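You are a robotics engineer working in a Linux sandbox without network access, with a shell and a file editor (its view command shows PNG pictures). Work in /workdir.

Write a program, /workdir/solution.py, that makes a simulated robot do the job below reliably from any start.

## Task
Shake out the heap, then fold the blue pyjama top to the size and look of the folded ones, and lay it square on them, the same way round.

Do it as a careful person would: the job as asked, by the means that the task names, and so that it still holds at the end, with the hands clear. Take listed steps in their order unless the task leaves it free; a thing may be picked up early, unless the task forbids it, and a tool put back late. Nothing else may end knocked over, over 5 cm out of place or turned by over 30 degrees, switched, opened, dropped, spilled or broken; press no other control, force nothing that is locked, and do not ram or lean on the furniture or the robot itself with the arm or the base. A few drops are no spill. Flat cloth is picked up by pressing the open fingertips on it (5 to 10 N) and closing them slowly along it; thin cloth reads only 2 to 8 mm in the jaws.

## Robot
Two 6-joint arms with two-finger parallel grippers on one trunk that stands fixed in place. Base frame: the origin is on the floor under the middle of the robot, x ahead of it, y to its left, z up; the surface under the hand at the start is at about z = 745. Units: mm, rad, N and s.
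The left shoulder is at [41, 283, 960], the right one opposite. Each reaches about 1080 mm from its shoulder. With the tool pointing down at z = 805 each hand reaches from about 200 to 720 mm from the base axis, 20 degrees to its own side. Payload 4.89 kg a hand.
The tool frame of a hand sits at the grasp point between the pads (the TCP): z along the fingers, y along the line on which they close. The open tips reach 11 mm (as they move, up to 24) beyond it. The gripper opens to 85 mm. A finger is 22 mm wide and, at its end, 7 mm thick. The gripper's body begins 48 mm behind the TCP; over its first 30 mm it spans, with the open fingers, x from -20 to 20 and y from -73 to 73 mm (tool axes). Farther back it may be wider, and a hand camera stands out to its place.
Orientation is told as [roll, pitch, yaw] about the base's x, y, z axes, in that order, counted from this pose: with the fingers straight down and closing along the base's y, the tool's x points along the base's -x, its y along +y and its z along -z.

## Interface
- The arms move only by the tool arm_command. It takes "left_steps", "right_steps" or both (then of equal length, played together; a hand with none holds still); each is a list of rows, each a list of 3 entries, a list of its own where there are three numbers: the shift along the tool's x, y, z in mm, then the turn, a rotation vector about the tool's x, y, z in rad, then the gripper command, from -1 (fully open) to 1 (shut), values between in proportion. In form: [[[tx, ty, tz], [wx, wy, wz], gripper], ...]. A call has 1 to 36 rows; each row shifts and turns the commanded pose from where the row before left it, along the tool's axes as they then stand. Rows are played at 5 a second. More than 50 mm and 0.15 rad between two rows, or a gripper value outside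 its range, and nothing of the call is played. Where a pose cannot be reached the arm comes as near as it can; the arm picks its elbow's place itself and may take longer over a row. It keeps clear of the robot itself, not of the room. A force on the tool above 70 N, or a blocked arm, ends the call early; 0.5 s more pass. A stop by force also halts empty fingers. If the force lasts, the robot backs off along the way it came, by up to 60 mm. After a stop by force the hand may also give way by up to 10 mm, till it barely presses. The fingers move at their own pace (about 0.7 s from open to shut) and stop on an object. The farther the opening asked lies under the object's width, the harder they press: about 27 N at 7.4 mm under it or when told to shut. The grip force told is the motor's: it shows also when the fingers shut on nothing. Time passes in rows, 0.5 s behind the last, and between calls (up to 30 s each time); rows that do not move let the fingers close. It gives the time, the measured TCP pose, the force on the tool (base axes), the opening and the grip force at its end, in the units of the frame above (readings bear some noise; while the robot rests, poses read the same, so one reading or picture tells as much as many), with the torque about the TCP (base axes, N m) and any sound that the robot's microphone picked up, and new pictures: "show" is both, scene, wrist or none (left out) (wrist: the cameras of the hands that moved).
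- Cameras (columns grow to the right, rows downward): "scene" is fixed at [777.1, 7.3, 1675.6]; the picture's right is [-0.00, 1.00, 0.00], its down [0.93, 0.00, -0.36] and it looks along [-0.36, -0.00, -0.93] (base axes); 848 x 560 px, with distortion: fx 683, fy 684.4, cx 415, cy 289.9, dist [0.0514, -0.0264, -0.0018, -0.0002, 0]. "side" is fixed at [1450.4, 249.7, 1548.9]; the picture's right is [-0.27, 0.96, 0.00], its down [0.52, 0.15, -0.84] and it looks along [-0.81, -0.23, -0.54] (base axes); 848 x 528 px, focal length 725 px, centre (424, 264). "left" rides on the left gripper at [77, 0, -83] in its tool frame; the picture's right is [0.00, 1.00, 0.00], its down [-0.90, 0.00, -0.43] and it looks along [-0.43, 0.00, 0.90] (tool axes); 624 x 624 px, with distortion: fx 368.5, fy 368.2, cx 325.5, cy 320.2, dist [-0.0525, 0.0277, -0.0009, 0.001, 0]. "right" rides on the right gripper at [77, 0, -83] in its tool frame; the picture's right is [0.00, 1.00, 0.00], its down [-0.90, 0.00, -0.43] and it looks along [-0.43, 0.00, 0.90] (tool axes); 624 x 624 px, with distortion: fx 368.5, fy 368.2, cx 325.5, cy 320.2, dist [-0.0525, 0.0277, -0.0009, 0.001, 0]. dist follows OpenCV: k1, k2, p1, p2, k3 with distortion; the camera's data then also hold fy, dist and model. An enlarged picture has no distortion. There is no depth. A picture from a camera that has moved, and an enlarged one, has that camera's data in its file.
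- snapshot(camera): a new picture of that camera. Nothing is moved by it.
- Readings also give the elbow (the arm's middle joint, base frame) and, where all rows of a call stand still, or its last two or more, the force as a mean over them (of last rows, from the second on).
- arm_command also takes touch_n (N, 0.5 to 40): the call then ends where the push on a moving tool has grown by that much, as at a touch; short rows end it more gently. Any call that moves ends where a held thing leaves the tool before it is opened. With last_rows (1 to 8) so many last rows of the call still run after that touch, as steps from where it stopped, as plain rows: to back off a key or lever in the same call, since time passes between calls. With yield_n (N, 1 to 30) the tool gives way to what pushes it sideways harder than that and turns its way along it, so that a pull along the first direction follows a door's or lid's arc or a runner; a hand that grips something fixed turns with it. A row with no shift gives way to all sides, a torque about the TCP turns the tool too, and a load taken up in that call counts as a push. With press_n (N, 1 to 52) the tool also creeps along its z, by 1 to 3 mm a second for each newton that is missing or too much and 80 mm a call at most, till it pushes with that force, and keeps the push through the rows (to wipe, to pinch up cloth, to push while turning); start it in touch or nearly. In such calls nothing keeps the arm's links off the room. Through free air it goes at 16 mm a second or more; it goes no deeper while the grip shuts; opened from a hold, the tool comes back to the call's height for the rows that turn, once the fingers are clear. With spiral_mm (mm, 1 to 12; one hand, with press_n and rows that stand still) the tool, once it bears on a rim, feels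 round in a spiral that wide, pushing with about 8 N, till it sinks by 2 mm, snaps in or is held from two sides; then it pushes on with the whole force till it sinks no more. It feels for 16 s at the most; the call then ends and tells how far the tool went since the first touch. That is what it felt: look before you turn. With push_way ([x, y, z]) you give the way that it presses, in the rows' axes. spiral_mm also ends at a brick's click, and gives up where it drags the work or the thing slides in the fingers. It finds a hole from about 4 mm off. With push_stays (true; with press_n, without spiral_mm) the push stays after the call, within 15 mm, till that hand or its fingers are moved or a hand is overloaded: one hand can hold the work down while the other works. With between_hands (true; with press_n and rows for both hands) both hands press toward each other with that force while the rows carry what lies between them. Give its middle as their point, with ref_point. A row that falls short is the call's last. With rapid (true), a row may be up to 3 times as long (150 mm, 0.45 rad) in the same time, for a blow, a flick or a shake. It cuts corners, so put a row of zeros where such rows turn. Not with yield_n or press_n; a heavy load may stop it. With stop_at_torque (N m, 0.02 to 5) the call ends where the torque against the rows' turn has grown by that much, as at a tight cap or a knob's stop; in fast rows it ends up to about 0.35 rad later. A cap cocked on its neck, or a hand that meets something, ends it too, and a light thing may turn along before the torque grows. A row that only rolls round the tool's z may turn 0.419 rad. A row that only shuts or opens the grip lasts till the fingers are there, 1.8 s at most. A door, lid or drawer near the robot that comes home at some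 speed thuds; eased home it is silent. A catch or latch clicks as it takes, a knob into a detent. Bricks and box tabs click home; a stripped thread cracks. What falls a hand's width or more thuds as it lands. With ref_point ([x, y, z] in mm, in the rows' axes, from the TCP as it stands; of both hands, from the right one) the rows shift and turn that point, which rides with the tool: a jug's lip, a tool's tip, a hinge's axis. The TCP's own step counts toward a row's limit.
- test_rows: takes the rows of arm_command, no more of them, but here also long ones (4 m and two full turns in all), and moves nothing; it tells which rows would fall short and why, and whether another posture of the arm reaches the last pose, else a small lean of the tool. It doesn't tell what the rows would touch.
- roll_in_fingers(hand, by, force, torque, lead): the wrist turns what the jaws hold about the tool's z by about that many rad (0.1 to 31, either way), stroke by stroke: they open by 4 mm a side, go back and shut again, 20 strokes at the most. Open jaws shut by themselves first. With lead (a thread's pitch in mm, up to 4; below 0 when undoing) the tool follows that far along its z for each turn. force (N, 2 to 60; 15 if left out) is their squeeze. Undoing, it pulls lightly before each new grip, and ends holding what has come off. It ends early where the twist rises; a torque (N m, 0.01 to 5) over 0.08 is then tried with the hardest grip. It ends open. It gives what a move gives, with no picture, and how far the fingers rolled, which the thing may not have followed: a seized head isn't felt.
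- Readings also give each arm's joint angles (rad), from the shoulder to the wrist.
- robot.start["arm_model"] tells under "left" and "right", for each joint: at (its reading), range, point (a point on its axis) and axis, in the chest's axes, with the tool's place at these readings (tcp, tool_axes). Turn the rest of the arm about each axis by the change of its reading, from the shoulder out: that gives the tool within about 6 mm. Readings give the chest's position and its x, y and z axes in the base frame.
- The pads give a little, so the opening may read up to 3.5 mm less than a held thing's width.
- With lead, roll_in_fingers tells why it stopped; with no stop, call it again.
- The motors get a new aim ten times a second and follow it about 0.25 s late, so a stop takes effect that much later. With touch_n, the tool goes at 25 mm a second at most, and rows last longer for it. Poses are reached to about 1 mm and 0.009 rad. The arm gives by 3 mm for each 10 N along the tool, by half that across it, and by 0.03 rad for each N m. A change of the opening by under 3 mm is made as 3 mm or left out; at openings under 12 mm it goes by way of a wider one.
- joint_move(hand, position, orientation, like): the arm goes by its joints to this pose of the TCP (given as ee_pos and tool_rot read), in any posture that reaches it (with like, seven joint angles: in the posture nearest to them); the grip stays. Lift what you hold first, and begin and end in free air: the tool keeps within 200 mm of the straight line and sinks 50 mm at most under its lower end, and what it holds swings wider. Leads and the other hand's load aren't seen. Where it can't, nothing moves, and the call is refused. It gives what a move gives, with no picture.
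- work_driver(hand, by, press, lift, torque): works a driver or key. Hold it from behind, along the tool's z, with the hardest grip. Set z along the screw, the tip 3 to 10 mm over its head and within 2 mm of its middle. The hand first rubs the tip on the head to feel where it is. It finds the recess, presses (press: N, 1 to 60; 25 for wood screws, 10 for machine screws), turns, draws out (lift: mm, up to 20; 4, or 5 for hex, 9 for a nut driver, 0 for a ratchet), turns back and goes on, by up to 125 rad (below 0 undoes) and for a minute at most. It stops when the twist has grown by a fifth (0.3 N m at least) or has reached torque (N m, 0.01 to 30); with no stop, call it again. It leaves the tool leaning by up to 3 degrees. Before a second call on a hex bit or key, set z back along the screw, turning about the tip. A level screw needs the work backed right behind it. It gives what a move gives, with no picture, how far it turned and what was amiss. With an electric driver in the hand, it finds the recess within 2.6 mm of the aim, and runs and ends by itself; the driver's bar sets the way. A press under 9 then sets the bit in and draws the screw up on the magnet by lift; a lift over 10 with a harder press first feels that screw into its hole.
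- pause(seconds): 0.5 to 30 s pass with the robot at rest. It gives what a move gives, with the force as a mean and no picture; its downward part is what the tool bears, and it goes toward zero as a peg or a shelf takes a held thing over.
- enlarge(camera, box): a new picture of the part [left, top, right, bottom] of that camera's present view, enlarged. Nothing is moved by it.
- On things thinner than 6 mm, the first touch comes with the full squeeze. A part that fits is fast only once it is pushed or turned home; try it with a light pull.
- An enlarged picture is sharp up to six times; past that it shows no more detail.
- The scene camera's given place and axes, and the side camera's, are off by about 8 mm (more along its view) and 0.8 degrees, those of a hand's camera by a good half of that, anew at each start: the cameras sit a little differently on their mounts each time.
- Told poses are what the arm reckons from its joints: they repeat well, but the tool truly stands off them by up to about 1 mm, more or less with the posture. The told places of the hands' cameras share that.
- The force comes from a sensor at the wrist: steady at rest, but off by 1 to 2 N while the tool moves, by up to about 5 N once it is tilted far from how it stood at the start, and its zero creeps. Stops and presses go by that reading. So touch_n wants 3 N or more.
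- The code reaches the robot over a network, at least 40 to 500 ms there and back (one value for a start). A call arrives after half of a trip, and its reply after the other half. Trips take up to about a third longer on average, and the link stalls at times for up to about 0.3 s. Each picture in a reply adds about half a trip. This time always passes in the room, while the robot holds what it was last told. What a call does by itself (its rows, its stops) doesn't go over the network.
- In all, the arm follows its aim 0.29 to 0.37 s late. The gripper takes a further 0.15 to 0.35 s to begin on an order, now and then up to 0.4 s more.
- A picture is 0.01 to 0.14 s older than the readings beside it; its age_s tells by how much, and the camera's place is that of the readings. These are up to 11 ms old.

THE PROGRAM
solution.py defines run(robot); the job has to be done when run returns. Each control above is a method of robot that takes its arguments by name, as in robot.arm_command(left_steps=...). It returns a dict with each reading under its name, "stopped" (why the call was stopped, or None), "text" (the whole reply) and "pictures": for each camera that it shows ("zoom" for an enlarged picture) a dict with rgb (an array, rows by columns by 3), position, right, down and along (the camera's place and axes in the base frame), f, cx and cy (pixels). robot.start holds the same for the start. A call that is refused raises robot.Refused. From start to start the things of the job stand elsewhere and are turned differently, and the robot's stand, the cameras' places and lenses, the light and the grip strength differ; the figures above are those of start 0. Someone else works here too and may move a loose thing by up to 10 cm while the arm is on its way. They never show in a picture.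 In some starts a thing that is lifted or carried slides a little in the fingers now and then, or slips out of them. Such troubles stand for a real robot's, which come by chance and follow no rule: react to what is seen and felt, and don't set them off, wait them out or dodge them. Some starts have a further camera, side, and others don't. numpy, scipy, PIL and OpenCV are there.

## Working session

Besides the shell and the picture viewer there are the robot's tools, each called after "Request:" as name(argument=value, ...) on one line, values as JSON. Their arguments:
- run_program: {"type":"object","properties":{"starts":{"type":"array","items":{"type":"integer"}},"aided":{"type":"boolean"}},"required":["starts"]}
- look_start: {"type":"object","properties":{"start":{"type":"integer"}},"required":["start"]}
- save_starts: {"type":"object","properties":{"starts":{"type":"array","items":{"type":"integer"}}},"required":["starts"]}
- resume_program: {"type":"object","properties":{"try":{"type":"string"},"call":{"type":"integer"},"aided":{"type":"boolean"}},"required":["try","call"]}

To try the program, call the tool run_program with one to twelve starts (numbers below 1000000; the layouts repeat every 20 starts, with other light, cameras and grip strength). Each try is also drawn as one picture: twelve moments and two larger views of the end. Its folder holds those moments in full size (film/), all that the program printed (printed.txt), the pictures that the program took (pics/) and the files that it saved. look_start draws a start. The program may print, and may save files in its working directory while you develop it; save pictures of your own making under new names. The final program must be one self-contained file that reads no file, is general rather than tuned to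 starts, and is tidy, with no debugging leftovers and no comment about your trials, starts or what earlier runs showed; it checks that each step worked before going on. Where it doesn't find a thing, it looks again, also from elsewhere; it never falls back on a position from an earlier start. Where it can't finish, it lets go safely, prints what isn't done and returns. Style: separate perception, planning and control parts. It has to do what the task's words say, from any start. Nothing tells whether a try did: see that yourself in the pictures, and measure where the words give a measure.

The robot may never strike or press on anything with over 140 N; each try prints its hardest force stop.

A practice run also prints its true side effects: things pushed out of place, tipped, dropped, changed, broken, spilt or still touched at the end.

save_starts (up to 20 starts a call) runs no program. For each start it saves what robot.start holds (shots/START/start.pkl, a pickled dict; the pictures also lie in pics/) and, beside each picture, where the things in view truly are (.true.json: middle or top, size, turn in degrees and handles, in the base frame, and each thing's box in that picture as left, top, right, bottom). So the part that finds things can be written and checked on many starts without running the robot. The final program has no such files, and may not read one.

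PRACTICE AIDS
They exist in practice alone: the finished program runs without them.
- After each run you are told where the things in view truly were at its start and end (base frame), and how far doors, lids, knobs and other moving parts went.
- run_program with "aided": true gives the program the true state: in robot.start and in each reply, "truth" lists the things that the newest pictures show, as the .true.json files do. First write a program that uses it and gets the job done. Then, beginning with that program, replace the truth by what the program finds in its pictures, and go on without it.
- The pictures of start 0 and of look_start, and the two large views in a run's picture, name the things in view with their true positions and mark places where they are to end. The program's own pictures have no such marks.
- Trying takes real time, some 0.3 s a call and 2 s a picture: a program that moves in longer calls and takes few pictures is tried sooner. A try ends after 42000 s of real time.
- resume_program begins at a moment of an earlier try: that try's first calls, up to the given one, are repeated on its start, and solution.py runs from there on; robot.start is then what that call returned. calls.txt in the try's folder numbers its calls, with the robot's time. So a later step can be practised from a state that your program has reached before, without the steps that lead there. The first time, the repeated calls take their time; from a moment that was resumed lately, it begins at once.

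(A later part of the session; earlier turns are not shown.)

```bash
cd /workdir; ls; ls runs | tail -20; ls runs/009_start0; cat runs/009_start0/log.txt | cut -c1-220
```

```text
dev
pics
runs
shots
solution.py
src
start0
004_start1
004_start2
004_start3
004_start5
004_start7
005_start0
006_start1
007_start0
007_start2
007_start20
007_start22
007_start42
007_start62
008_start0
009_start0
009_start10
009_start16
009_start2
009_start7
009_start8
a_sleeves.pkl
b_hem.pkl
c_hang.pkl
calls.txt
d_half.pkl
e_hang.pkl
f_turn.pkl
film
film.png
g_down.pkl
h_end.pkl
hang320.pkl
hang440.pkl
log.txt
pics
printed.txt
solution.py
   t 3.2 60 12 l:[759, -130, 786] F[-0.6, -0.2, 0.9] w38.4 f0.0 r:[719, -295, 787] F[0.1, -0.2, 0.9] w37.6 f0.1 
   t 4.5 131 3 press_n l:[759, -129, 780] F[0.4, 0.1, 2.0] w38.4 f0.1 r:[718, -295, 782] F[0.3, -0.3, 2.2] w37.6 f0.0 
   t 5.8 227 3 press_n l:[759, -129, 776] F[0.0, 0.0, 1.9] w38.4 f0.5 r:[718, -295, 780] F[-0.1, -0.6, 3.5] w37.6 f0.4 
   t 7.2 319 3 press_n l:[759, -129, 772] F[0.4, 0.0, 2.2] w38.4 f1.1 r:[718, -295, 778] F[0.1, -0.7, 6.0] w38.0 f0.2 
   t 8.5 402 3 press_n l:[758, -129, 770] F[-0.4, 0.4, 5.1] w38.4 f0.2 r:[718, -295, 778] F[-0.4, -0.1, 6.0] w38.0 f0.9 
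   t 11.4 559 2 press_n l:[759, -129, 771] F[-0.6, 0.8, 7.1] w3.6 f27.0 r:[719, -295, 778] F[-0.3, 0.0, 6.7] w4.0 f16.0 
   t 14.3 689 1 r:[719, -295, 780] F[0.0, -0.6, 2.4] w12.8 f0.0 
   t 20.2 1035 2 r:[719, -295, 780] F[0.2, 0.8, 2.5] w5.2 f3.7 
   t 21.5 1087 1 r:[718, -295, 780] F[-0.1, -1.0, 2.4] w13.2 f0.1 
   t 23.0 1148 2 r:[719, -295, 780] F[0.3, 0.5, 2.3] w3.6 f26.7 
   t 25.6 1256 9 l:[844, -15, 1123] F[-1.9, -0.7, 0.9] w3.6 f26.6 r:[812, -180, 1120] F[0.3, -0.3, -0.1] w3.6 f26.5 
   t 30.9 1428 14 touch_n l:[870, 87, 1123] F[-1.4, -3.0, 0.7] w3.6 f26.9 r:[788, -281, 1124] F[0.4, 1.8, 0.0] w3.6 f26.7 stopped in row 12 (right hand): the force on the tool changed by as much as was asked; the command
span 362.5144931614935 drop 344.81380015974923
hang440 ([[819.0, -276.0, 822.0], [875.0, 23.0, 826.0], [875.0, 85.0, 1098.0], [782.0, -299.0, 1023.0]], [818.0, -116.0, 1006.0])
   t 32.6 1486 3 l:[864, 80, 1221] F[-1.8, -2.2, 1.1] w3.6 f26.7 r:[786, -274, 1222] F[0.2, 0.2, -0.8] w3.2 f27.3 
   t 34.3 1549 4 rapid l:[864, 80, 1220] F[-2.0, -1.4, 1.5] w3.6 f27.4 r:[787, -274, 1222] F[0.0, 0.8, -0.3] w3.2 f26.8 
route [{'l': ([675.0, 201.0, 1120.0], -5, [6.0, 0.0]), 'r': ([675.0, -161.0, 1120.0], 6, [0.0, 0.0])}, {'l': ([755.0, 201.0, 1060.0], -5, [0.0, 0.0]), 'r': ([755.0, -161.0, 1060.0], 6, [0.0, 0.0])}, {'l': ([1070.0, 201.0
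   t 39.0 1676 19 l:[1059, 204, 789] F[-2.0, -2.4, 1.7] w3.6 f26.8 r:[1058, -161, 788] F[0.0, 0.5, -1.3] w3.2 f26.4 
   t 40.3 1710 1 l:[1059, 205, 788] F[-1.7, -1.0, 1.2] w29.6 f0.1 r:[1058, -162, 788] F[0.3, -0.7, -2.1] w30.4 f0.0 
   t 41.8 1743 4 l:[1038, 209, 872] F[-2.6, -1.7, 1.2] w29.6 f0.0 r:[1031, -162, 868] F[0.3, -0.3, -2.3] w30.4 f0.1 
   t 44.9 1756 11 l:[754, 136, 1216] F[-0.6, -0.5, 0.7] w29.6 f0.0 r:[753, -113, 1215] F[0.5, 0.1, -0.9] w30.4 f0.0 
a_sleeves {"name": "blue pyjama top", "centre": [1001.0, -9.0, 754.0], "corners": [[1089.0, -194.0, 752.0], [1073.0, 212.0, 762.0], [819.0, 138.0, 748.0], [848.0, -177.0, 747.0]], "top_z": 780.0, "own_corners": [[848.0, 
   t 48.2 1777 10 l:[835, 124, 781] F[0.2, -0.6, 0.7] w38.4 f0.1 r:[863, -161, 782] F[0.2, -0.3, 0.6] w38.4 f0.0 
   t 49.5 1802 3 press_n l:[835, 124, 774] F[-0.2, 0.6, 1.1] w38.4 f0.0 r:[863, -161, 773] F[-0.1, 0.0, 0.3] w38.4 f0.1 
   t 50.8 1832 3 press_n l:[835, 124, 770] F[0.1, 0.7, 2.2] w38.8 f0.2 r:[863, -161, 770] F[-1.0, -0.3, 7.2] w38.8 f1.0 
   t 52.1 1863 3 press_n l:[835, 124, 769] F[-0.7, 0.8, 5.8] w38.8 f0.3 r:[863, -161, 770] F[-0.2, -0.6, 6.9] w38.4 f0.8 
   t 58.0 2088 2 press_n l:[835, 124, 771] F[1.4, -1.7, 6.3] w4.0 f8.2 r:[863, -160, 771] F[1.3, 1.3, 7.4] w3.2 f7.7 
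   t 59.8 2166 1 l:[835, 124, 771] F[-0.1, -0.1, 3.7] w13.2 f0.0 r:[863, -160, 772] F[-0.6, -0.3, 2.8] w13.2 f0.0 
   t 65.7 2366 2 l:[834, 123, 771] F[0.8, -1.3, 4.0] w4.0 f7.1 r:[863, -160, 771] F[0.1, 1.0, 2.8] w4.0 f3.5 
   t 67.0 2397 1 l:[834, 124, 772] F[-0.5, -0.6, 2.4] w13.2 f0.1 r:[863, -161, 771] F[-0.8, 0.0, 3.0] w12.8 f0.0 
   t 69.1 2455 2 l:[835, 123, 771] F[0.3, -0.8, 3.4] w3.2 f26.5 r:[863, -160, 771] F[0.2, 0.6, 2.8] w2.8 f26.1 
   t 71.6 2545 9 l:[865, 147, 1171] F[-1.0, -1.6, 0.4] w3.2 f26.5 r:[890, -142, 1171] F[0.1, -0.1, -1.7] w2.8 f27.1 
   t 73.0 2590 2 touch_n l:[864, 153, 1172] F[-1.0, -4.2, 0.5] w3.2 f26.7 r:[891, -151, 1170] F[-0.3, 2.1, -1.4] w2.8 f27.0 stopped in row 2 (left hand): the force on the tool changed by as much as was asked; the command
span 285.0982137211172 drop 380
hang320 ([[896.0, -147.0, 1146.0], [870.0, 156.0, 1143.0], [859.0, 183.0, 837.0], [893.0, -177.0, 820.0]], [887.0, 21.0, 768.0])
route [{'l': ([555.0, -228.0, 1155.0], 95, [6.0, -6.0]), 'r': ([773.0, -411.0, 1155.0], 5, [6.0, 0.0])}, {'l': ([606.0, -166.0, 1095.0], 95, [0.0, 0.0]), 'r': ([825.0, -349.0, 1095.0], 5, [0.0, 0.0])}, {'l': ([830.0, 101
   t 79.6 2846 26 l:[831, 103, 791] F[0.9, -0.4, 1.1] w3.2 f26.5 r:[1035, -84, 787] F[-1.0, -0.2, -1.9] w2.8 f26.5 
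   t 80.9 2886 1 l:[831, 103, 791] F[0.1, 0.8, 0.9] w30.4 f0.1 r:[1035, -84, 787] F[0.7, -1.1, -2.2] w29.6 f0.1 
   t 82.4 2904 4 l:[831, 103, 881] F[0.1, 0.0, 0.4] w30.4 f0.0 r:[1009, -88, 868] F[0.1, -0.7, -2.3] w29.6 f0.0 
   t 85.9 2914 13 l:[715, 22, 1216] F[-1.1, -0.2, 1.0] w30.4 f0.1 r:[712, -224, 1218] F[0.6, -0.6, -1.0] w29.6 f0.1 
b_hem {"name": "blue pyjama top", "centre": [826.0, -112.0, 751.0], "corners": [[917.0, -350.0, 748.0], [1064.0, -86.0, 767.0], [834.0, 123.0, 756.0], [611.0, -87.0, 754.0]], "top_z": 778.0, "own_corners": [[1047.0, -99.
L 339.08000530848176
shoulder edge -16.0
shoulder edge -21.0
   t 89.3 2935 11 l:[644, -154, 781] F[0.1, 0.2, 1.2] w38.4 f0.1 r:[790, -290, 780] F[0.1, 0.2, 0.4] w37.6 f0.1 
   t 90.7 2960 3 press_n l:[644, -154, 775] F[0.5, -0.4, 1.4] w38.4 f0.0 r:[790, -290, 772] F[-0.1, -0.1, 0.6] w37.6 f0.0 
   t 92.0 2987 3 press_n l:[644, -154, 771] F[0.4, -0.8, 2.0] w38.4 f0.0 r:[790, -290, 769] F[-1.4, 0.2, 7.8] w38.4 f1.0 
   t 93.3 3013 3 press_n l:[644, -154, 770] F[-0.4, -0.1, 5.4] w38.4 f0.6 r:[790, -290, 769] F[-1.5, 0.2, 7.4] w38.4 f0.6 
   t 96.2 3083 2 press_n l:[645, -154, 771] F[0.2, 0.8, 7.3] w3.6 f26.9 r:[791, -290, 771] F[0.3, 1.7, 7.5] w3.6 f26.5 
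   t 99.0 3200 10 l:[759, 14, 1158] F[-0.5, -0.4, 0.4] w3.2 f27.1 r:[901, -129, 1155] F[0.3, -0.2, -1.2] w3.6 f26.9 
fold place [ 700. -300.] 45.0
   t 101.4 3274 7 l:[631, -222, 1146] F[-0.5, -0.5, 0.9] w3.2 f26.8 r:[776, -365, 1146] F[0.0, 0.1, -0.3] w3.6 f26.6 
c_hang ([[841.0, -378.0, 761.0], [662.0, -209.0, 750.0], [575.0, -165.0, 1026.0], [751.0, -409.0, 1028.0]], [686.0, -312.0, 1114.0])
   t 106.1 3419 18 l:[618, -238, 782] F[-0.9, -1.0, 2.3] w3.2 f26.9 r:[763, -383, 782] F[1.5, 0.4, -1.3] w3.6 f26.7 
   t 107.4 3445 1 l:[618, -238, 782] F[-1.2, -0.8, 2.5] w30.4 f0.0 r:[763, -383, 782] F[1.4, 0.4, -1.4] w30.4 f0.0 
   t 109.0 3467 4 l:[598, -258, 861] F[-1.2, -0.8, 1.4] w30.4 f0.2 r:[747, -408, 860] F[1.3, -0.4, -1.8] w30.4 f0.1 
   t 111.9 3475 11 l:[680, -23, 1217] F[-0.8, -1.0, 0.4] w30.4 f0.0 r:[680, -269, 1216] F[-0.2, -0.5, -0.8] w30.4 f0.0 
d_half {"name": "blue pyjama top", "centre": [765.0, -248.0, 756.0], "corners": [[810.0, -409.0, 761.0], [946.0, -290.0, 754.0], [724.0, -78.0, 753.0], [596.0, -167.0, 749.0]], "top_z": 781.0, "own_corners": [[828.0, -39
fold at 178.0 wanted 187.0 neck -21.213203435596427 hem [21.21320344 45.96194078]
   t 116.9 3500 18 l:[751, -126, 788] F[0.8, 0.8, 0.5] w38.4 f0.1 r:[665, -211, 788] F[0.2, -0.5, 0.5] w38.4 f0.1 
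   t 118.2 3541 3 press_n l:[751, -126, 780] F[-0.5, -0.5, 1.8] w38.4 f0.0 r:[664, -211, 781] F[0.1, -0.2, 0.7] w38.4 f0.1 
   t 119.5 3584 3 press_n l:[751, -125, 776] F[-0.3, -0.1, 2.6] w38.4 f0.3 r:[665, -211, 774] F[-0.4, -0.2, 2.8] w38.4 f0.4 
   t 120.8 3640 3 press_n l:[751, -125, 774] F[-0.2, 0.0, 4.0] w38.4 f0.1 r:[664, -211, 774] F[-0.9, -0.3, 6.3] w38.8 f0.3 
   t 126.7 3916 2 press_n l:[752, -126, 774] F[-0.3, -0.3, 7.1] w3.6 f27.2 r:[665, -210, 776] F[-0.3, 0.2, 7.1] w6.0 f14.2 
   t 128.9 4024 1 r:[664, -210, 777] F[-0.2, -0.1, 0.8] w12.8 f0.0 
   t 130.9 4143 2 r:[665, -210, 776] F[0.4, 0.1, 1.5] w5.6 f20.8 
   t 135.0 4250 17 l:[551, 134, 1138] F[-0.7, -1.0, 1.0] w3.6 f26.5 r:[461, 49, 1141] F[0.4, -0.8, -0.1] w5.6 f20.3 
e_hang ([[467.0, 50.0, 859.0], [468.0, 55.0, 1111.0], [450.0, 96.0, 999.0], [512.0, -2.0, 807.0]], [410.0, 18.0, 1041.0])
   t 138.3 4365 7 l:[655, 11, 1005] F[-0.9, 0.1, 0.1] w3.6 f26.8 r:[558, -68, 1004] F[0.3, 0.0, -0.2] w5.6 f20.6 
f_turn ([[509.0, 9.0, 806.0], [565.0, -62.0, 975.0], [550.0, -19.0, 864.0], [472.0, 51.0, 794.0]], [509.0, -121.0, 910.0])
   t 142.2 4528 10 l:[528, 166, 825] F[-2.5, -1.7, 0.6] w3.2 f27.1 r:[430, 84, 824] F[-0.4, -0.8, -1.2] w5.2 f20.2 
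g_down ([[490.0, 24.0, 799.0], [453.0, 77.0, 802.0], [514.0, 33.0, 799.0], [470.0, 52.0, 788.0]], [430.0, -23.0, 788.0])
   t 144.0 4605 1 l:[528, 165, 825] F[-2.4, -1.5, 0.8] w30.4 f0.1 r:[430, 84, 824] F[-0.4, -1.1, -1.3] w30.4 f0.0 
   t 145.6 4642 4 l:[514, 192, 904] F[-2.6, -1.4, -0.3] w30.4 f0.0 r:[407, 102, 904] F[-0.2, -1.1, -1.8] w30.4 f0.0 
   t 150.1 4658 19 l:[477, 146, 1216] F[-1.2, -0.4, 0.5] w30.4 f0.0 r:[476, -103, 1216] F[0.1, -0.1, -0.8] w30.4 f0.1 
h_end {"name": "blue pyjama top", "centre": [524.0, 48.0, 800.0], "corners": [[649.0, 44.0, 831.0], [527.0, 175.0, 784.0], [388.0, 60.0, 802.0], [495.0, -100.0, 786.0]], "top_z": 846.0, "own_corners": [[490.0, 23.0, 799.
```

```bash
cd /workdir; wc -l src/*.py dev/*.py; cat src/10_base.py src/30_motion.py
```

```text
   67 src/10_base.py
  195 src/30_motion.py
  182 src/40_plan.py
  106 src/50_control.py
   59 src/55_cloth.py
   46 dev/aid.py
   20 dev/cal.py
   15 dev/e1.py
    8 dev/e2.py
   68 dev/e3.py
  106 dev/e4.py
    4 dev/e5.py
   62 dev/e6.py
   44 dev/fake.py
   16 dev/geo.py
  210 dev/lib.py
   15 dev/mont.py
   12 dev/view.py
 1235 total
"""Shake out a pyjama top, fold it and lay it on the pile of folded ones.

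Lengths are in mm and angles in degrees, in the robot's base frame.
"""
from dataclasses import dataclass, field, replace

import cv2
import numpy as np
from scipy import ndimage, optimize
from scipy.spatial.transform import Rotation

HANDS = ("left", "right")
SIDE = {"left": 1, "right": -1}
OTHER = {"left": "right", "right": "left"}
UP = np.array([0.0, 0.0, 1.0])
TABLE_Z = 745.0


class Setback(Exception):
    """A step did not work out; the garment has to be looked at anew."""


def heading(angle):
    """The level unit vector (x, y) at an azimuth."""
    angle = np.radians(angle)
    return np.stack([np.cos(angle), np.sin(angle)], -1)


def azimuth(vector):
    vector = np.asarray(vector)
    return np.degrees(np.arctan2(vector[..., 1], vector[..., 0]))


def wrap(angle, period=360.0):
    return (angle + period / 2) % period - period / 2


def length(vector):
    return np.linalg.norm(vector, axis=-1)


def at_height(xy, z):
    xy = np.asarray(xy, float)[..., :2]
    return np.concatenate([xy, np.broadcast_to(z, xy.shape[:-1])[..., None]], -1)


@dataclass
class Box:
    """A rectangle on the table; its axis points from the collar to the far edge."""
    centre: np.ndarray
    axis: float
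    length: float
    width: float
    top: float = TABLE_Z

    def local(self, xy):
        offset = np.asarray(xy)[..., :2] - self.centre
        return np.stack([offset @ heading(self.axis), offset @ heading(self.axis + 90)], -1)

    def point(self, along, across):
        return self.centre + along * heading(self.axis) + across * heading(self.axis + 90)

    def distance(self, xy):
        """Distance from the outline, below zero inside."""
        excess = np.abs(self.local(xy)) - [self.length / 2, self.width / 2]
        return length(np.maximum(excess, 0)) + np.minimum(excess.max(-1), 0)


# ---------------------------------------------------------------------------
# Planning: arm motions
# ---------------------------------------------------------------------------

ARM_BASE = {"left": np.array([60.0, 420.0, 960.0]), "right": np.array([60.0, -420.0, 960.0])}
UPPER_ARM, FOREARM, WRIST_OFFSET, WRIST_LINK, TOOL_LENGTH = 425.0, 392.0, 134.0, 100.0, 242.0
FINGERS_DOWN = np.diag([-1.0, 1.0, -1.0])
TIP = 22.0                  # from the TCP to where the fingertips hold cloth
ROW_SHIFT, ROW_TURN = 48.0, 0.145
LINK_RADII = np.array([50.0, 55.0, 38.0, 40.0, 40.0, 42.0, 22.0, 32.0, 16.0])
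ARM_GAP = 25.0              # kept between the two arms
LEANS = np.array([(x, y) for x in range(-72, 73, 6) for y in range(-72, 73, 6)
                  if np.hypot(x, y) <= 72], float)


@dataclass
class Aim:
    """Where a hand's fingertips are to be; the tool may lean as the reach needs it."""
    point: np.ndarray
    yaw: float
    lean: np.ndarray = field(default_factory=lambda: np.zeros(2))   # where the tips point, by how much
    level_tips: bool = False                                        # lean only about the closing line
    rigid: bool = False                                             # lean exactly as given


def tool_rotation(yaw, lean):
    lean = np.radians(np.asarray(lean, float))
    tilt = np.stack([lean[..., 1], -lean[..., 0], np.zeros(lean.shape[:-1])], -1)
    upright = Rotation.from_euler("z", yaw, degrees=True).as_matrix() @ FINGERS_DOWN
    return Rotation.from_rotvec(tilt).as_matrix() @ upright


def aim_of(tcp, rotation):
    """The aim that gives this tool pose."""
    z = rotation[:, 2]
    lean = z[:2] / max(length(z[:2]), 1e-9) * np.degrees(np.arccos(np.clip(-z[2], -1, 1)))
    spin = tool_rotation(0.0, lean).T @ rotation
    return Aim(tcp + TIP * z, -float(azimuth(spin[:, 0])), lean, rigid=True)


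def pose_of(aim):
    rotation = tool_rotation(aim.yaw, aim.lean)
    return aim.point - TIP * rotation[:, 2], rotation


class Posture:
    """The links of one arm as capsules, for any number of tool poses."""

    def __init__(self, hand, tcp, rotation):
        x, y, z = (rotation[..., i] for i in range(3))
        base, wrist = ARM_BASE[hand], tcp - TOOL_LENGTH * z
        spread = np.maximum(length((wrist - base)[..., :2]), WRIST_OFFSET + 1)
        swing = azimuth(wrist - base) + SIDE[hand] * np.degrees(np.arcsin(WRIST_OFFSET / spread))
        out, inward = at_height(heading(swing), 0.0), at_height(heading(swing - 90 * SIDE[hand]), 0.0)
        link = SIDE[hand] * np.cross(inward, z)
        link /= length(link)[..., None]
        knuckle = wrist - WRIST_LINK * link
        ahead, above = ((knuckle - base) * out).sum(-1), knuckle[..., 2] - base[2]
        self.stretch = np.hypot(ahead, above)
        cosine = (UPPER_ARM ** 2 + self.stretch ** 2 - FOREARM ** 2) / (2 * UPPER_ARM * self.stretch)
        rise = (np.arctan2(above, ahead) + np.arccos(np.clip(cosine, -1, 1)))[..., None]
        elbow = base + UPPER_ARM * (np.cos(rise) * out + np.sin(rise) * UP)
        self.roll = np.degrees(np.arctan2((np.cross(link, -x) * z).sum(-1), (link * -x).sum(-1)))
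        self.ahead = ahead
        camera = tcp + 85 * x - 100 * z
        links = [(base + 138 * inward, elbow + 138 * inward), (elbow + 27 * inward, elbow + 147 * inward),
                 (elbow + 7 * inward, knuckle - 127 * inward), (knuckle - 147 * inward, knuckle - 7 * inward),
                 (knuckle - 10 * link, knuckle + 110 * link), (wrist - 20 * z, wrist + 140 * z),
                 (tcp - 72 * z - 45 * y, tcp - 72 * z + 45 * y), (camera, camera - z),
                 (tcp - 50 * z, tcp + 8 * z)]
        self.starts = np.stack([a for a, _ in links], -2)
        self.ends = np.stack([b for _, b in links], -2)

    def workable(self, pile, slack=0.0):
        """Within the joints' range, and clear of the table and the pile."""
        points = np.concatenate([self.starts[..., 2:-1, :], self.ends[..., 2:-1, :]], -2)
        radii = np.tile(LINK_RADII[2:-1], 2)
        ground = TABLE_Z if pile is None else np.where(pile.distance(points) < radii, pile.top, TABLE_Z)
        clear = (points[..., 2] - radii - ground).min(-1) > 12 - slack
        return (clear & (self.stretch < 803 + slack) & (self.ahead > 140 - slack)
                & (np.abs(self.roll) < 163 + slack))


def arm_gap(left, right, left_index=Ellipsis, right_index=Ellipsis):
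    """The least distance between the links of the two arms."""
    p, q = left.starts[left_index][..., :, None, :], right.starts[right_index][..., None, :, :]
    u, v = left.ends[left_index][..., :, None, :] - p, right.ends[right_index][..., None, :, :] - q
    w = p - q
    uu, vv, uv, uw, vw = ((a * b).sum(-1) for a, b in ((u, u), (v, v), (u, v), (u, w), (v, w)))
    s = np.clip((uv * vw - vv * uw) / np.maximum(uu * vv - uv ** 2, 1e-6), 0, 1)
    t = np.clip((uv * s + vw) / vv, 0, 1)
    s = np.clip((uv * t - uw) / uu, 0, 1)
    gaps = length(w + s[..., None] * u - t[..., None] * v) - LINK_RADII[:, None] - LINK_RADII
    return gaps.min((-1, -2))


def choose_leans(aims, before, pile):
    """Fix both tools' leans: as near as can be to those wished for and those before."""
    options = {}
    for hand, aim in aims.items():
        if aim.rigid:
            leans = aim.lean[None]
        elif aim.level_tips:
            leans = np.arange(-40, 41, 4.0)[:, None] * heading(aim.yaw)
        else:
            leans = aim.lean + LEANS
            leans = leans[length(leans) <= 75]
        rotation = tool_rotation(aim.yaw, leans)
        posture = Posture(hand, aim.point - TIP * rotation[..., 2], rotation)
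        cost = length(leans - aim.lean) ** 2
        if before is not None:
            cost = cost + 0.25 * length(leans - before[hand].lean) ** 2
        usable = np.flatnonzero(posture.workable(pile) | aim.rigid)
        if not len(usable):
            return None
        options[hand] = leans, posture, cost, usable[np.argsort(cost[usable])]
    (_, left, left_cost, lefts), (_, right, right_cost, rights) = options["left"], options["right"]
    i, j = lefts[0], rights[0]
    if arm_gap(left, right, i, j) < ARM_GAP + 12 and len(lefts) * len(rights) > 1:
        few = [index[:120:max(1, min(len(index), 120) // 24)] for index in (lefts, rights)]
        i, j = (grid.ravel() for grid in np.meshgrid(*few))
        clear = arm_gap(left, right, i, j) >= ARM_GAP + 12
        if not clear.any():
            return None
        best = np.argmin(np.where(clear, left_cost[i] + right_cost[j], np.inf))
        i, j = i[best], j[best]
    return {hand: replace(aims[hand], lean=options[hand][0][k], rigid=True) for hand, k in zip(HANDS, (i, j))}


def blend(first, second, share):
    return {hand: Aim(first[hand].point + share * (second[hand].point - first[hand].point),
                      first[hand].yaw + share * (second[hand].yaw - first[hand].yaw),
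                      first[hand].lean + share * (second[hand].lean - first[hand].lean)) for hand in HANDS}


def connect(first, second, pile, depth=3):
    """The stations that lead from one pair of fixed aims to the next without a clash."""
    stations = [blend(first, second, share) for share in np.linspace(0, 1, 9)[1:-1]]
    postures = {hand: Posture(hand, *map(np.array, zip(*(pose_of(s[hand]) for s in stations)))) for hand in HANDS}
    moving = [hand for hand in HANDS if first[hand] is not second[hand]]
    if any(np.abs(np.diff(postures[hand].roll)).max() > 180 for hand in moving):
        return None
    if (all(postures[hand].workable(pile, slack=9).all() for hand in moving)
            and arm_gap(*postures.values()).min() >= ARM_GAP):
        return [second]
    if depth == 0:
        return None
    halfway = blend(first, second, 0.5)
    middle = choose_leans({hand: halfway[hand] if hand in moving else first[hand] for hand in HANDS}, None, pile)
    if middle is None:
        return None
    middle.update({hand: first[hand] for hand in HANDS if hand not in moving})
    head = connect(first, middle, pile, depth - 1)
    tail = head and connect(middle, second, pile, depth - 1)
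    return tail and head + tail


def plan_route(start, waypoints, pile):
    """Stations from the start through the waypoints, or None. A hand without an aim stays."""
    route = [start]
    for waypoint in waypoints:
        here = route[-1]
        there = choose_leans({**here, **waypoint}, here, pile)
        if there is None:
            return None
        for hand in HANDS:
            if hand in waypoint:
                roll = [Posture(hand, *pose_of(aim[hand])).roll for aim in (here, there)]
                turn = roll[0] - roll[1]
                there[hand].yaw = here[hand].yaw + turn + wrap(there[hand].yaw - here[hand].yaw - turn)
            else:
                there[hand] = here[hand]
        leg = connect(here, there, pile)
        if leg is None:
            return None
        route += leg
    return route


def sample_route(route, shift=ROW_SHIFT):
    """Tool poses along the route, one pair for each row."""
    fine = [route[0]] + [blend(a, b, share) for a, b in zip(route, route[1:]) for share in np.linspace(0, 1, 7)[1:]]
    effort = np.zeros(len(fine) - 1)
    for hand in HANDS:
        tcp, rotation = map(np.array, zip(*(pose_of(station[hand]) for station in fine)))
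        turn = Rotation.from_matrix(rotation[:-1].transpose(0, 2, 1) @ rotation[1:]).magnitude()
        effort = np.maximum.reduce([effort, length(np.diff(tcp, axis=0)) / shift, turn / ROW_TURN])
    effort = np.r_[0, np.cumsum(effort + 1e-6)]
    poses = []
    for index in np.interp(np.linspace(0, effort[-1], int(effort[-1]) + 2)[1:], effort, np.arange(len(fine))):
        whole = min(int(index), len(fine) - 2)
        poses.append({hand: pose_of(aim) for hand, aim in blend(fine[whole], fine[whole + 1], index - whole).items()})
    return poses
```

```bash
cd /workdir; cat src/40_plan.py src/50_control.py src/55_cloth.py
```

```text
# ---------------------------------------------------------------------------
# Planning: where to take the garment and where to lay it
# ---------------------------------------------------------------------------

GARMENT_LENGTH, BODY_WIDTH, SLEEVE_SPAN = 390.0, 308.0, 450.0
GARMENT_AREA = 125000.0
SHOULDER_DROP = 35.0        # how far below the collar's points a shoulder is held
FOLD_LOSS = 15.0            # cloth taken up by the rounding of a fold
CARRY_REACH = 1045.0


@dataclass
class Grasp:
    """A place to pinch, the best line to close along and how far that line may be turned."""
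    point: np.ndarray
    closing: float
    play: float = 0.0
    height: float = TABLE_Z + 5


@dataclass
class Hold:
    """Cloth held by both hands, which move like the ends of a bar."""
    centre: np.ndarray
    bar: float                  # azimuth from the right hand to the left one
    span: float
    yaws: dict                  # of the tools, counted from the bar

    @classmethod
    def of(cls, aims):
        across = aims["left"].point - aims["right"].point
        bar = 90 + wrap(float(azimuth(across)) - 90)
        yaws = {hand: neutral_yaw(hand, aim.point) + wrap(aim.yaw - neutral_yaw(hand, aim.point)) - bar
                for hand, aim in aims.items()}
        return cls((aims["left"].point + aims["right"].point)[:2] / 2, bar, float(length(across[:2])), yaws)

    def at(self, centre, z, bar=None, lean=(0.0, 0.0)):
        bar = self.bar if bar is None else bar
        aims = {}
        for hand in HANDS:
            point = at_height(centre + SIDE[hand] * self.span / 2 * heading(bar), z)
            neutral = neutral_yaw(hand, point)
            aims[hand] = Aim(point, np.clip(bar + self.yaws[hand], neutral - 148, neutral + 148), np.array(lean, float))
        return aims


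def reach_of(hand, xy):
    return length(xy - ARM_BASE[hand][:2])


def neutral_yaw(hand, point):
    """The tool's yaw at a place when the last joint is in the middle of its range."""
    offset = point[:2] - ARM_BASE[hand][:2]
    return float(azimuth(offset) + SIDE[hand] * np.degrees(np.arcsin(WRIST_OFFSET / max(length(offset), 200))))


def pinch_strain(hand, xy, closing):
    """How far a pinch lies beyond what the hand does with ease."""
    askew = np.radians(azimuth(xy - ARM_BASE[hand][:2]) - closing)
    gain = np.sin(askew) ** 2
    strain = np.maximum(reach_of(hand, xy) - 880, 0) / (0.3 + gain)
    return strain + (strain / 10) ** 2


def approach(grasps, yaws):
    """Waypoints that bring open fingertips to just above the cloth."""
    return [{hand: Aim(at_height(grasp.point, grasp.height + rise), yaws[hand], level_tips=True)
             for hand, grasp in grasps.items()} for rise in (75.0, 9.0)]


def grasp_yaws(grasps, pile):
    """Ways to turn the tools for these grasps, the easiest first."""
    choices = []
    for hand, grasp in grasps.items():
        found = []
        for offset in np.arange(-(grasp.play // 15), grasp.play // 15 + 1) * 15.0:
            for yaw in grasp.closing + offset + np.array([-90.0, 90.0]):
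                leans = np.arange(-40, 41, 4.0)[:, None] * heading(yaw)
                rotation = tool_rotation(yaw, leans)
                posture = Posture(hand, at_height(grasp.point, grasp.height + 9) - TIP * rotation[..., 2], rotation)
                cost = np.where(posture.workable(pile), length(leans) + 0.06 * np.abs(posture.roll), np.inf).min()
                if grasps.keys() == set(HANDS):
                    across = grasps[OTHER[hand]].point - grasp.point
                    cost += np.clip(260 - length(across), 0, 140) / 8 * max(0.0, -np.cos(np.radians(yaw - azimuth(across))))
                if np.isfinite(cost):
                    found.append((cost + 18 * (offset / max(grasp.play, 15)) ** 2, yaw))
        choices.append(sorted(found)[:6])
    if len(choices) == 1:
        return [{hand: yaw for hand in grasps} for _, yaw in choices[0]]
    pairs = sorted((a[0] + b[0], a[1], b[1]) for a in choices[0] for b in choices[1])
    return [dict(zip(grasps, pair[1:])) for pair in pairs]


def placements(bars):
    """A grid of places on the table, each with every one of the bar directions."""
    x, y, bar = (grid.ravel() for grid in np.meshgrid(np.arange(520, 1061, 20.0), np.arange(-420, 421, 20.0), bars))
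    return np.stack([x, y], -1), bar


def crowding(origin, way, outline, table, pile):
    """How far an outline, set at each origin and turned to its way, runs into the pile or off the table."""
    points = origin[:, None] + outline[:, :1] * heading(way)[:, None] + outline[:, 1:] * heading(way + 90)[:, None]
    return np.maximum(25 - pile.distance(points).min(1), 0) + np.maximum(15 - table.margin(points).min(1), 0)


def rank_places(cost, origin, way, outline, table, pile):
    """Indices of the cheapest places, with a price on crowding the pile or the table's edge."""
    keep = np.flatnonzero(np.isfinite(cost))
    for part, count in ((outline[::11], 1500), (outline, 1500)):
        total = cost[keep] + 6 * crowding(origin[keep], way[keep], part, table, pile)
        keep = keep[np.argsort(total)[:count]]
    return keep


def varied(ranking, origin, kind, count):
    """The first of a ranking, leaving out those that are much like an earlier one."""
    chosen = []
    for i in ranking:
        if all(kind[i] != kind[j] or length(origin[i] - origin[j]) > 55 for j in chosen):
            chosen.append(i)
            if len(chosen) == count:
                break
    return chosen


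def rectangle(near, far, width):
    along, across = np.linspace(near, far, 9), np.linspace(-width / 2, width / 2, 13)
    return np.array([(a, b) for a in along for b in across[[0, -1]]] + [(a, b) for a in along[[0, -1]] for b in across])


def free_travel(hold, origin, bar, way):
    """How far the bar can go from the origin along the way before a hand runs out of reach."""
    travel = np.inf
    for hand in HANDS:
        offset = origin + SIDE[hand] * hold.span / 2 * heading(bar) - ARM_BASE[hand][:2]
        ahead = (offset * heading(way)).sum(-1)
        room = CARRY_REACH ** 2 - length(offset - 25 * heading(way)) ** 2
        spare = np.sqrt(np.maximum(ahead ** 2 + CARRY_REACH ** 2 - length(offset) ** 2, 0)) - ahead
        travel = np.minimum(travel, np.where(room > 0, spare, -1000))
    return travel


def spreading_paths(hold, drop, next_span, change_hands, table, pile):
    """Paths that lay the hanging cloth out so that its low end can be pinched next, the best first."""
    origin, bar = placements(np.arange(-10, 191, 10.0))
    origin, bar, way = np.tile(origin, (2, 1)), np.tile(bar, 2), np.r_[bar - 90, bar + 90]
    travel = np.minimum(free_travel(hold, origin, bar, way), drop + 25)
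    next_bar = 90 + wrap(bar + 180 * change_hands - 90)
    cost = 0.7 * (drop + 25 - travel) + 0.15 * np.abs(bar - hold.bar)
    cost += 2.0 * (np.maximum(np.abs(bar - 90) - 55, 0) + np.maximum(np.abs(next_bar - 90) - 55, 0))
    for hand in HANDS:
        cost += pinch_strain(hand, origin + 35 * heading(way) + SIDE[hand] * next_span / 2 * heading(next_bar), way)
    cost[(travel < 0.6 * drop) | (np.abs(next_bar - 90) > 100)] = np.inf
    outline = np.r_[rectangle(-10, 60, next_span + 40), rectangle(60, 160, max(SLEEVE_SPAN - 30, hold.span)),
                    rectangle(160, drop, hold.span + 40)]
    for i in varied(rank_places(cost, origin, way, outline, table, pile), origin, bar + 1000 * (way > bar), 24):
        profile = [(-25, drop + 30), (55, drop - 30), (travel[i], max(drop + 25 - travel[i], 25)), (travel[i], 24)]
        yield [hold.at(origin[i] + ahead * heading(way[i]), TABLE_Z + rise, bar[i]) for ahead, rise in profile]


def doubling_path(hold, end, way, bar, surface, drop, top_length, end_rise, end_lean):
    """Lay hanging cloth down along the way, then bring the hands back over it to the end point."""
    landing = 2 * top_length - drop + FOLD_LOSS
    turn = drop - (top_length - landing) + 10
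    profile = [(landing - 25, drop + 25, 0), (landing + 35, drop - 15, 0), (top_length + 15, turn, 0),
               (0.68 * top_length, 0.82 * top_length, 0.2), (0.34 * top_length, 0.52 * top_length, 0.6),
               (0.10 * top_length, 0.22 * top_length + 10, 1), (0, end_rise, 1)]
    return [hold.at(end + ahead * heading(way), surface + rise, bar, share * end_lean * heading(way))
            for ahead, rise, share in profile]


def bottom_fold_places(hold, top_length, table, pile):
    """Where the shoulders may end when the bottom is folded under: (point, way to the fold), the best first."""
    origin, way = placements(np.arange(20, 66, 5.0))
    cost = 0.8 * np.abs(way - 45) + 5 * np.maximum(top_length + 15 - free_travel(hold, origin, way + 90, way), 0)
    strains = [sum(pinch_strain(hand, origin + along * heading(way) + side * 90 * heading(way + 90), way + 90)
                   for hand, along in (("right", 40), ("left", top_length - 20))) for side in (1, -1)]
    cost += 0.5 * np.minimum(*strains)
    outline = np.r_[rectangle(-SHOULDER_DROP, top_length, BODY_WIDTH), rectangle(0, 130, SLEEVE_SPAN)]
    return [(origin[i], way[i]) for i in varied(rank_places(cost, origin, way, outline, table, pile), origin, way, 24)]


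# ---------------------------------------------------------------------------
# Control
# ---------------------------------------------------------------------------

FULL_OPENING = 85.0
PINCH_OPENING, PINCH_FORCE = 38.0, 7.0
HOLDING_WIDTH = 1.2         # the jaws read less than this when they are empty
FIRM_GRIP = 19.0


class Hands:
    """Moves the arms and keeps the newest readings."""

    def __init__(self, robot):
        self.robot = robot
        self.reading = robot.start
        self.pile = None
        self.opening = {hand: self.width(hand) if self.width(hand) > 12 else 0.0 for hand in HANDS}

    def width(self, hand):
        return self.reading[hand + "_grip_width"]

    def force(self, hand):
        return np.array(self.reading[hand + "_ft_force"], float)

    def pose(self, hand):
        rotation = Rotation.from_euler("xyz", self.reading[hand + "_tool_rot"]).as_matrix() @ FINGERS_DOWN
        return np.array(self.reading[hand + "_ee_pos"], float), rotation

    def aims(self):
        return {hand: aim_of(*self.pose(hand)) for hand in HANDS}

    def holds(self, hand):
        return self.opening[hand] == 0 and self.width(hand) > HOLDING_WIDTH

    def plan(self, waypoints, start=None):
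        return plan_route(start or self.aims(), waypoints, self.pile)

    def grip_command(self, hand):
        return float(np.clip(1 - 2 * self.opening[hand] / FULL_OPENING, -1, 1))

    def rows(self, hand, poses):
        tcp, rotation = self.pose(hand)
        rows = []
        for next_tcp, next_rotation in poses:
            rows.append([(rotation.T @ (next_tcp - tcp)).tolist(),
                         Rotation.from_matrix(rotation.T @ next_rotation).as_rotvec().tolist(),
                         self.grip_command(hand)])
            tcp, rotation = next_tcp, next_rotation
        return rows

    def command(self, rows, **options):
        self.reading = self.robot.arm_command(**{hand + "_steps": r for hand, r in rows.items()}, **options)
        if self.reading["stopped"] and "touch_n" not in options:
            raise Setback("a move ended early: %s" % self.reading["stopped"])

    def stand(self, hands, count=1, **options):
        """Rows that only work the fingers or keep up a press."""
        self.command({hand: [[[0, 0, 0], [0, 0, 0], self.grip_command(hand)]] * count for hand in hands}, **options)

    def follow(self, route, hands=HANDS, shift=ROW_SHIFT, rest=0):
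        poses = sample_route(route, shift)
        poses += poses[-1:] * rest
        for first in range(0, len(poses), 36):
            part = poses[first:first + 36]
            rows = {hand: self.rows(hand, [pair[hand] for pair in part]) for hand in hands}
            too_long = any(length(r[0][0]) > 50 or length(r[0][1]) > 0.15 for r in rows.values())
            self.command(rows, **({"rapid": True} if too_long else {}))
        for hand in hands:
            if length(self.pose(hand)[0] - poses[-1][hand][0]) > 15:
                raise Setback("the %s arm fell short of its goal" % hand)

    def move(self, waypoints, **options):
        route = self.plan(waypoints)
        if route is None:
            raise Setback("no clear way for the arms")
        self.follow(route, [hand for hand in HANDS if any(hand in w for w in waypoints)], **options)

    def press(self, hands, count, force):
        way = np.mean([self.pose(hand)[1].T @ -UP for hand in hands], axis=0)
        self.stand(hands, count, press_n=force, push_way=(way / length(way)).tolist())

    def pinch(self, hands, force=PINCH_FORCE):
        """Press the open fingertips on the cloth below them and close them along it."""
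        for _ in range(4):
            self.press(hands, 3, force)
            if all(self.force(hand)[2] > 0.55 * force for hand in hands):
                break
        for hand in hands:
            self.opening[hand] = 0.0
        self.press(hands, 2, force)
        for _ in range(2):
            slack = [hand for hand in hands if self.holds(hand) and self.reading[hand + "_finger_force"] < FIRM_GRIP]
            if not slack:
                break
            for opening in (13.0, 0.0):
                self.opening.update(dict.fromkeys(slack, opening))
                self.stand(slack, 1 if opening else 2)

    def shake(self, strokes=2, stroke=110.0):
        """Jerk both hands down and up again."""
        poses = {hand: [(self.pose(hand)[0] - drop * UP, self.pose(hand)[1]) for drop in (stroke, stroke, 0, 0) * strokes]
                 for hand in HANDS}
        self.command({hand: self.rows(hand, poses[hand]) for hand in HANDS}, rapid=True)


def take(hands, grasps, onward=None):
    """Pinch at the grasps, in a posture from which the onward waypoints can be reached too."""
    for yaws in grasp_yaws(grasps, hands.pile)[:12]:
        route = hands.plan(approach(grasps, yaws))
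        if route and (onward is None or hands.plan(onward(Hold.of(route[-1])), route[-1])):
            break
    else:
        raise Setback("the arms can't get at the cloth")
    hands.opening.update(dict.fromkeys(grasps, PINCH_OPENING))
    hands.follow(route, list(grasps))
    hands.pinch(list(grasps))
    if not all(hands.holds(hand) for hand in grasps):
        raise Setback("a pinch came up empty")


def first_route(hands, paths):
    for path in paths:
        route = hands.plan(path)
        if route and all(abs(a[hand].yaw - b[hand].yaw) < 170 for a, b in zip(route, route[1:]) for hand in HANDS):
            return route
    raise Setback("no room to lay the cloth")


def pull_taut(hands, limit):
    """Draw the hands apart until the cloth between them is straight; returns the hold."""
    aims = hands.aims()
    hold = Hold.of(aims)
    z = aims["left"].point[2]
    route = hands.plan([replace(hold, span=limit).at(hold.centre, z)])
    if route and limit > hold.span + 5:
        poses = sample_route(route, 10.0)[:36]
        hands.command({hand: hands.rows(hand, [pair[hand] for pair in poses]) for hand in HANDS}, touch_n=3.0)
    if not all(hands.holds(hand) for hand in HANDS):
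        raise Setback("the cloth slipped from the fingers")
    hold = Hold.of(hands.aims())
    return replace(hold, span=hold.span - 14)


def let_go(hands, which=HANDS, slide=None):
    """Open the fingers and draw them off the cloth, backward or by a slide along the table."""
    hands.opening.update(dict.fromkeys(which, 30.0))
    hands.stand(which)
    aims = hands.aims()
    away = {hand: -45 * hands.pose(hand)[1][:, 2] if slide is None else at_height(slide, 3.0) for hand in which}
    hands.move([{hand: replace(aims[hand], point=aims[hand].point + away[hand] + rise * UP, rigid=False)
                 for hand in which} for rise in (0.0, 45.0)], shift=30.0)


def viewpoints(target):
    """Aims from which both hand cameras look down on a place."""
    aims = {}
    for hand in HANDS:
        point = np.array([np.clip(target[0] - 70, 480, 760), 0.6 * target[1] + SIDE[hand] * 120, TABLE_Z + 450])
        sight = at_height(target, TABLE_Z) - (point + [-77, 0, 105])
        lean = heading(azimuth(sight)) * np.degrees(np.arctan2(length(sight[:2]), -sight[2])) - [8.0, 0.0]
        aims[hand] = Aim(point, 0.0, lean)
    return aims
```

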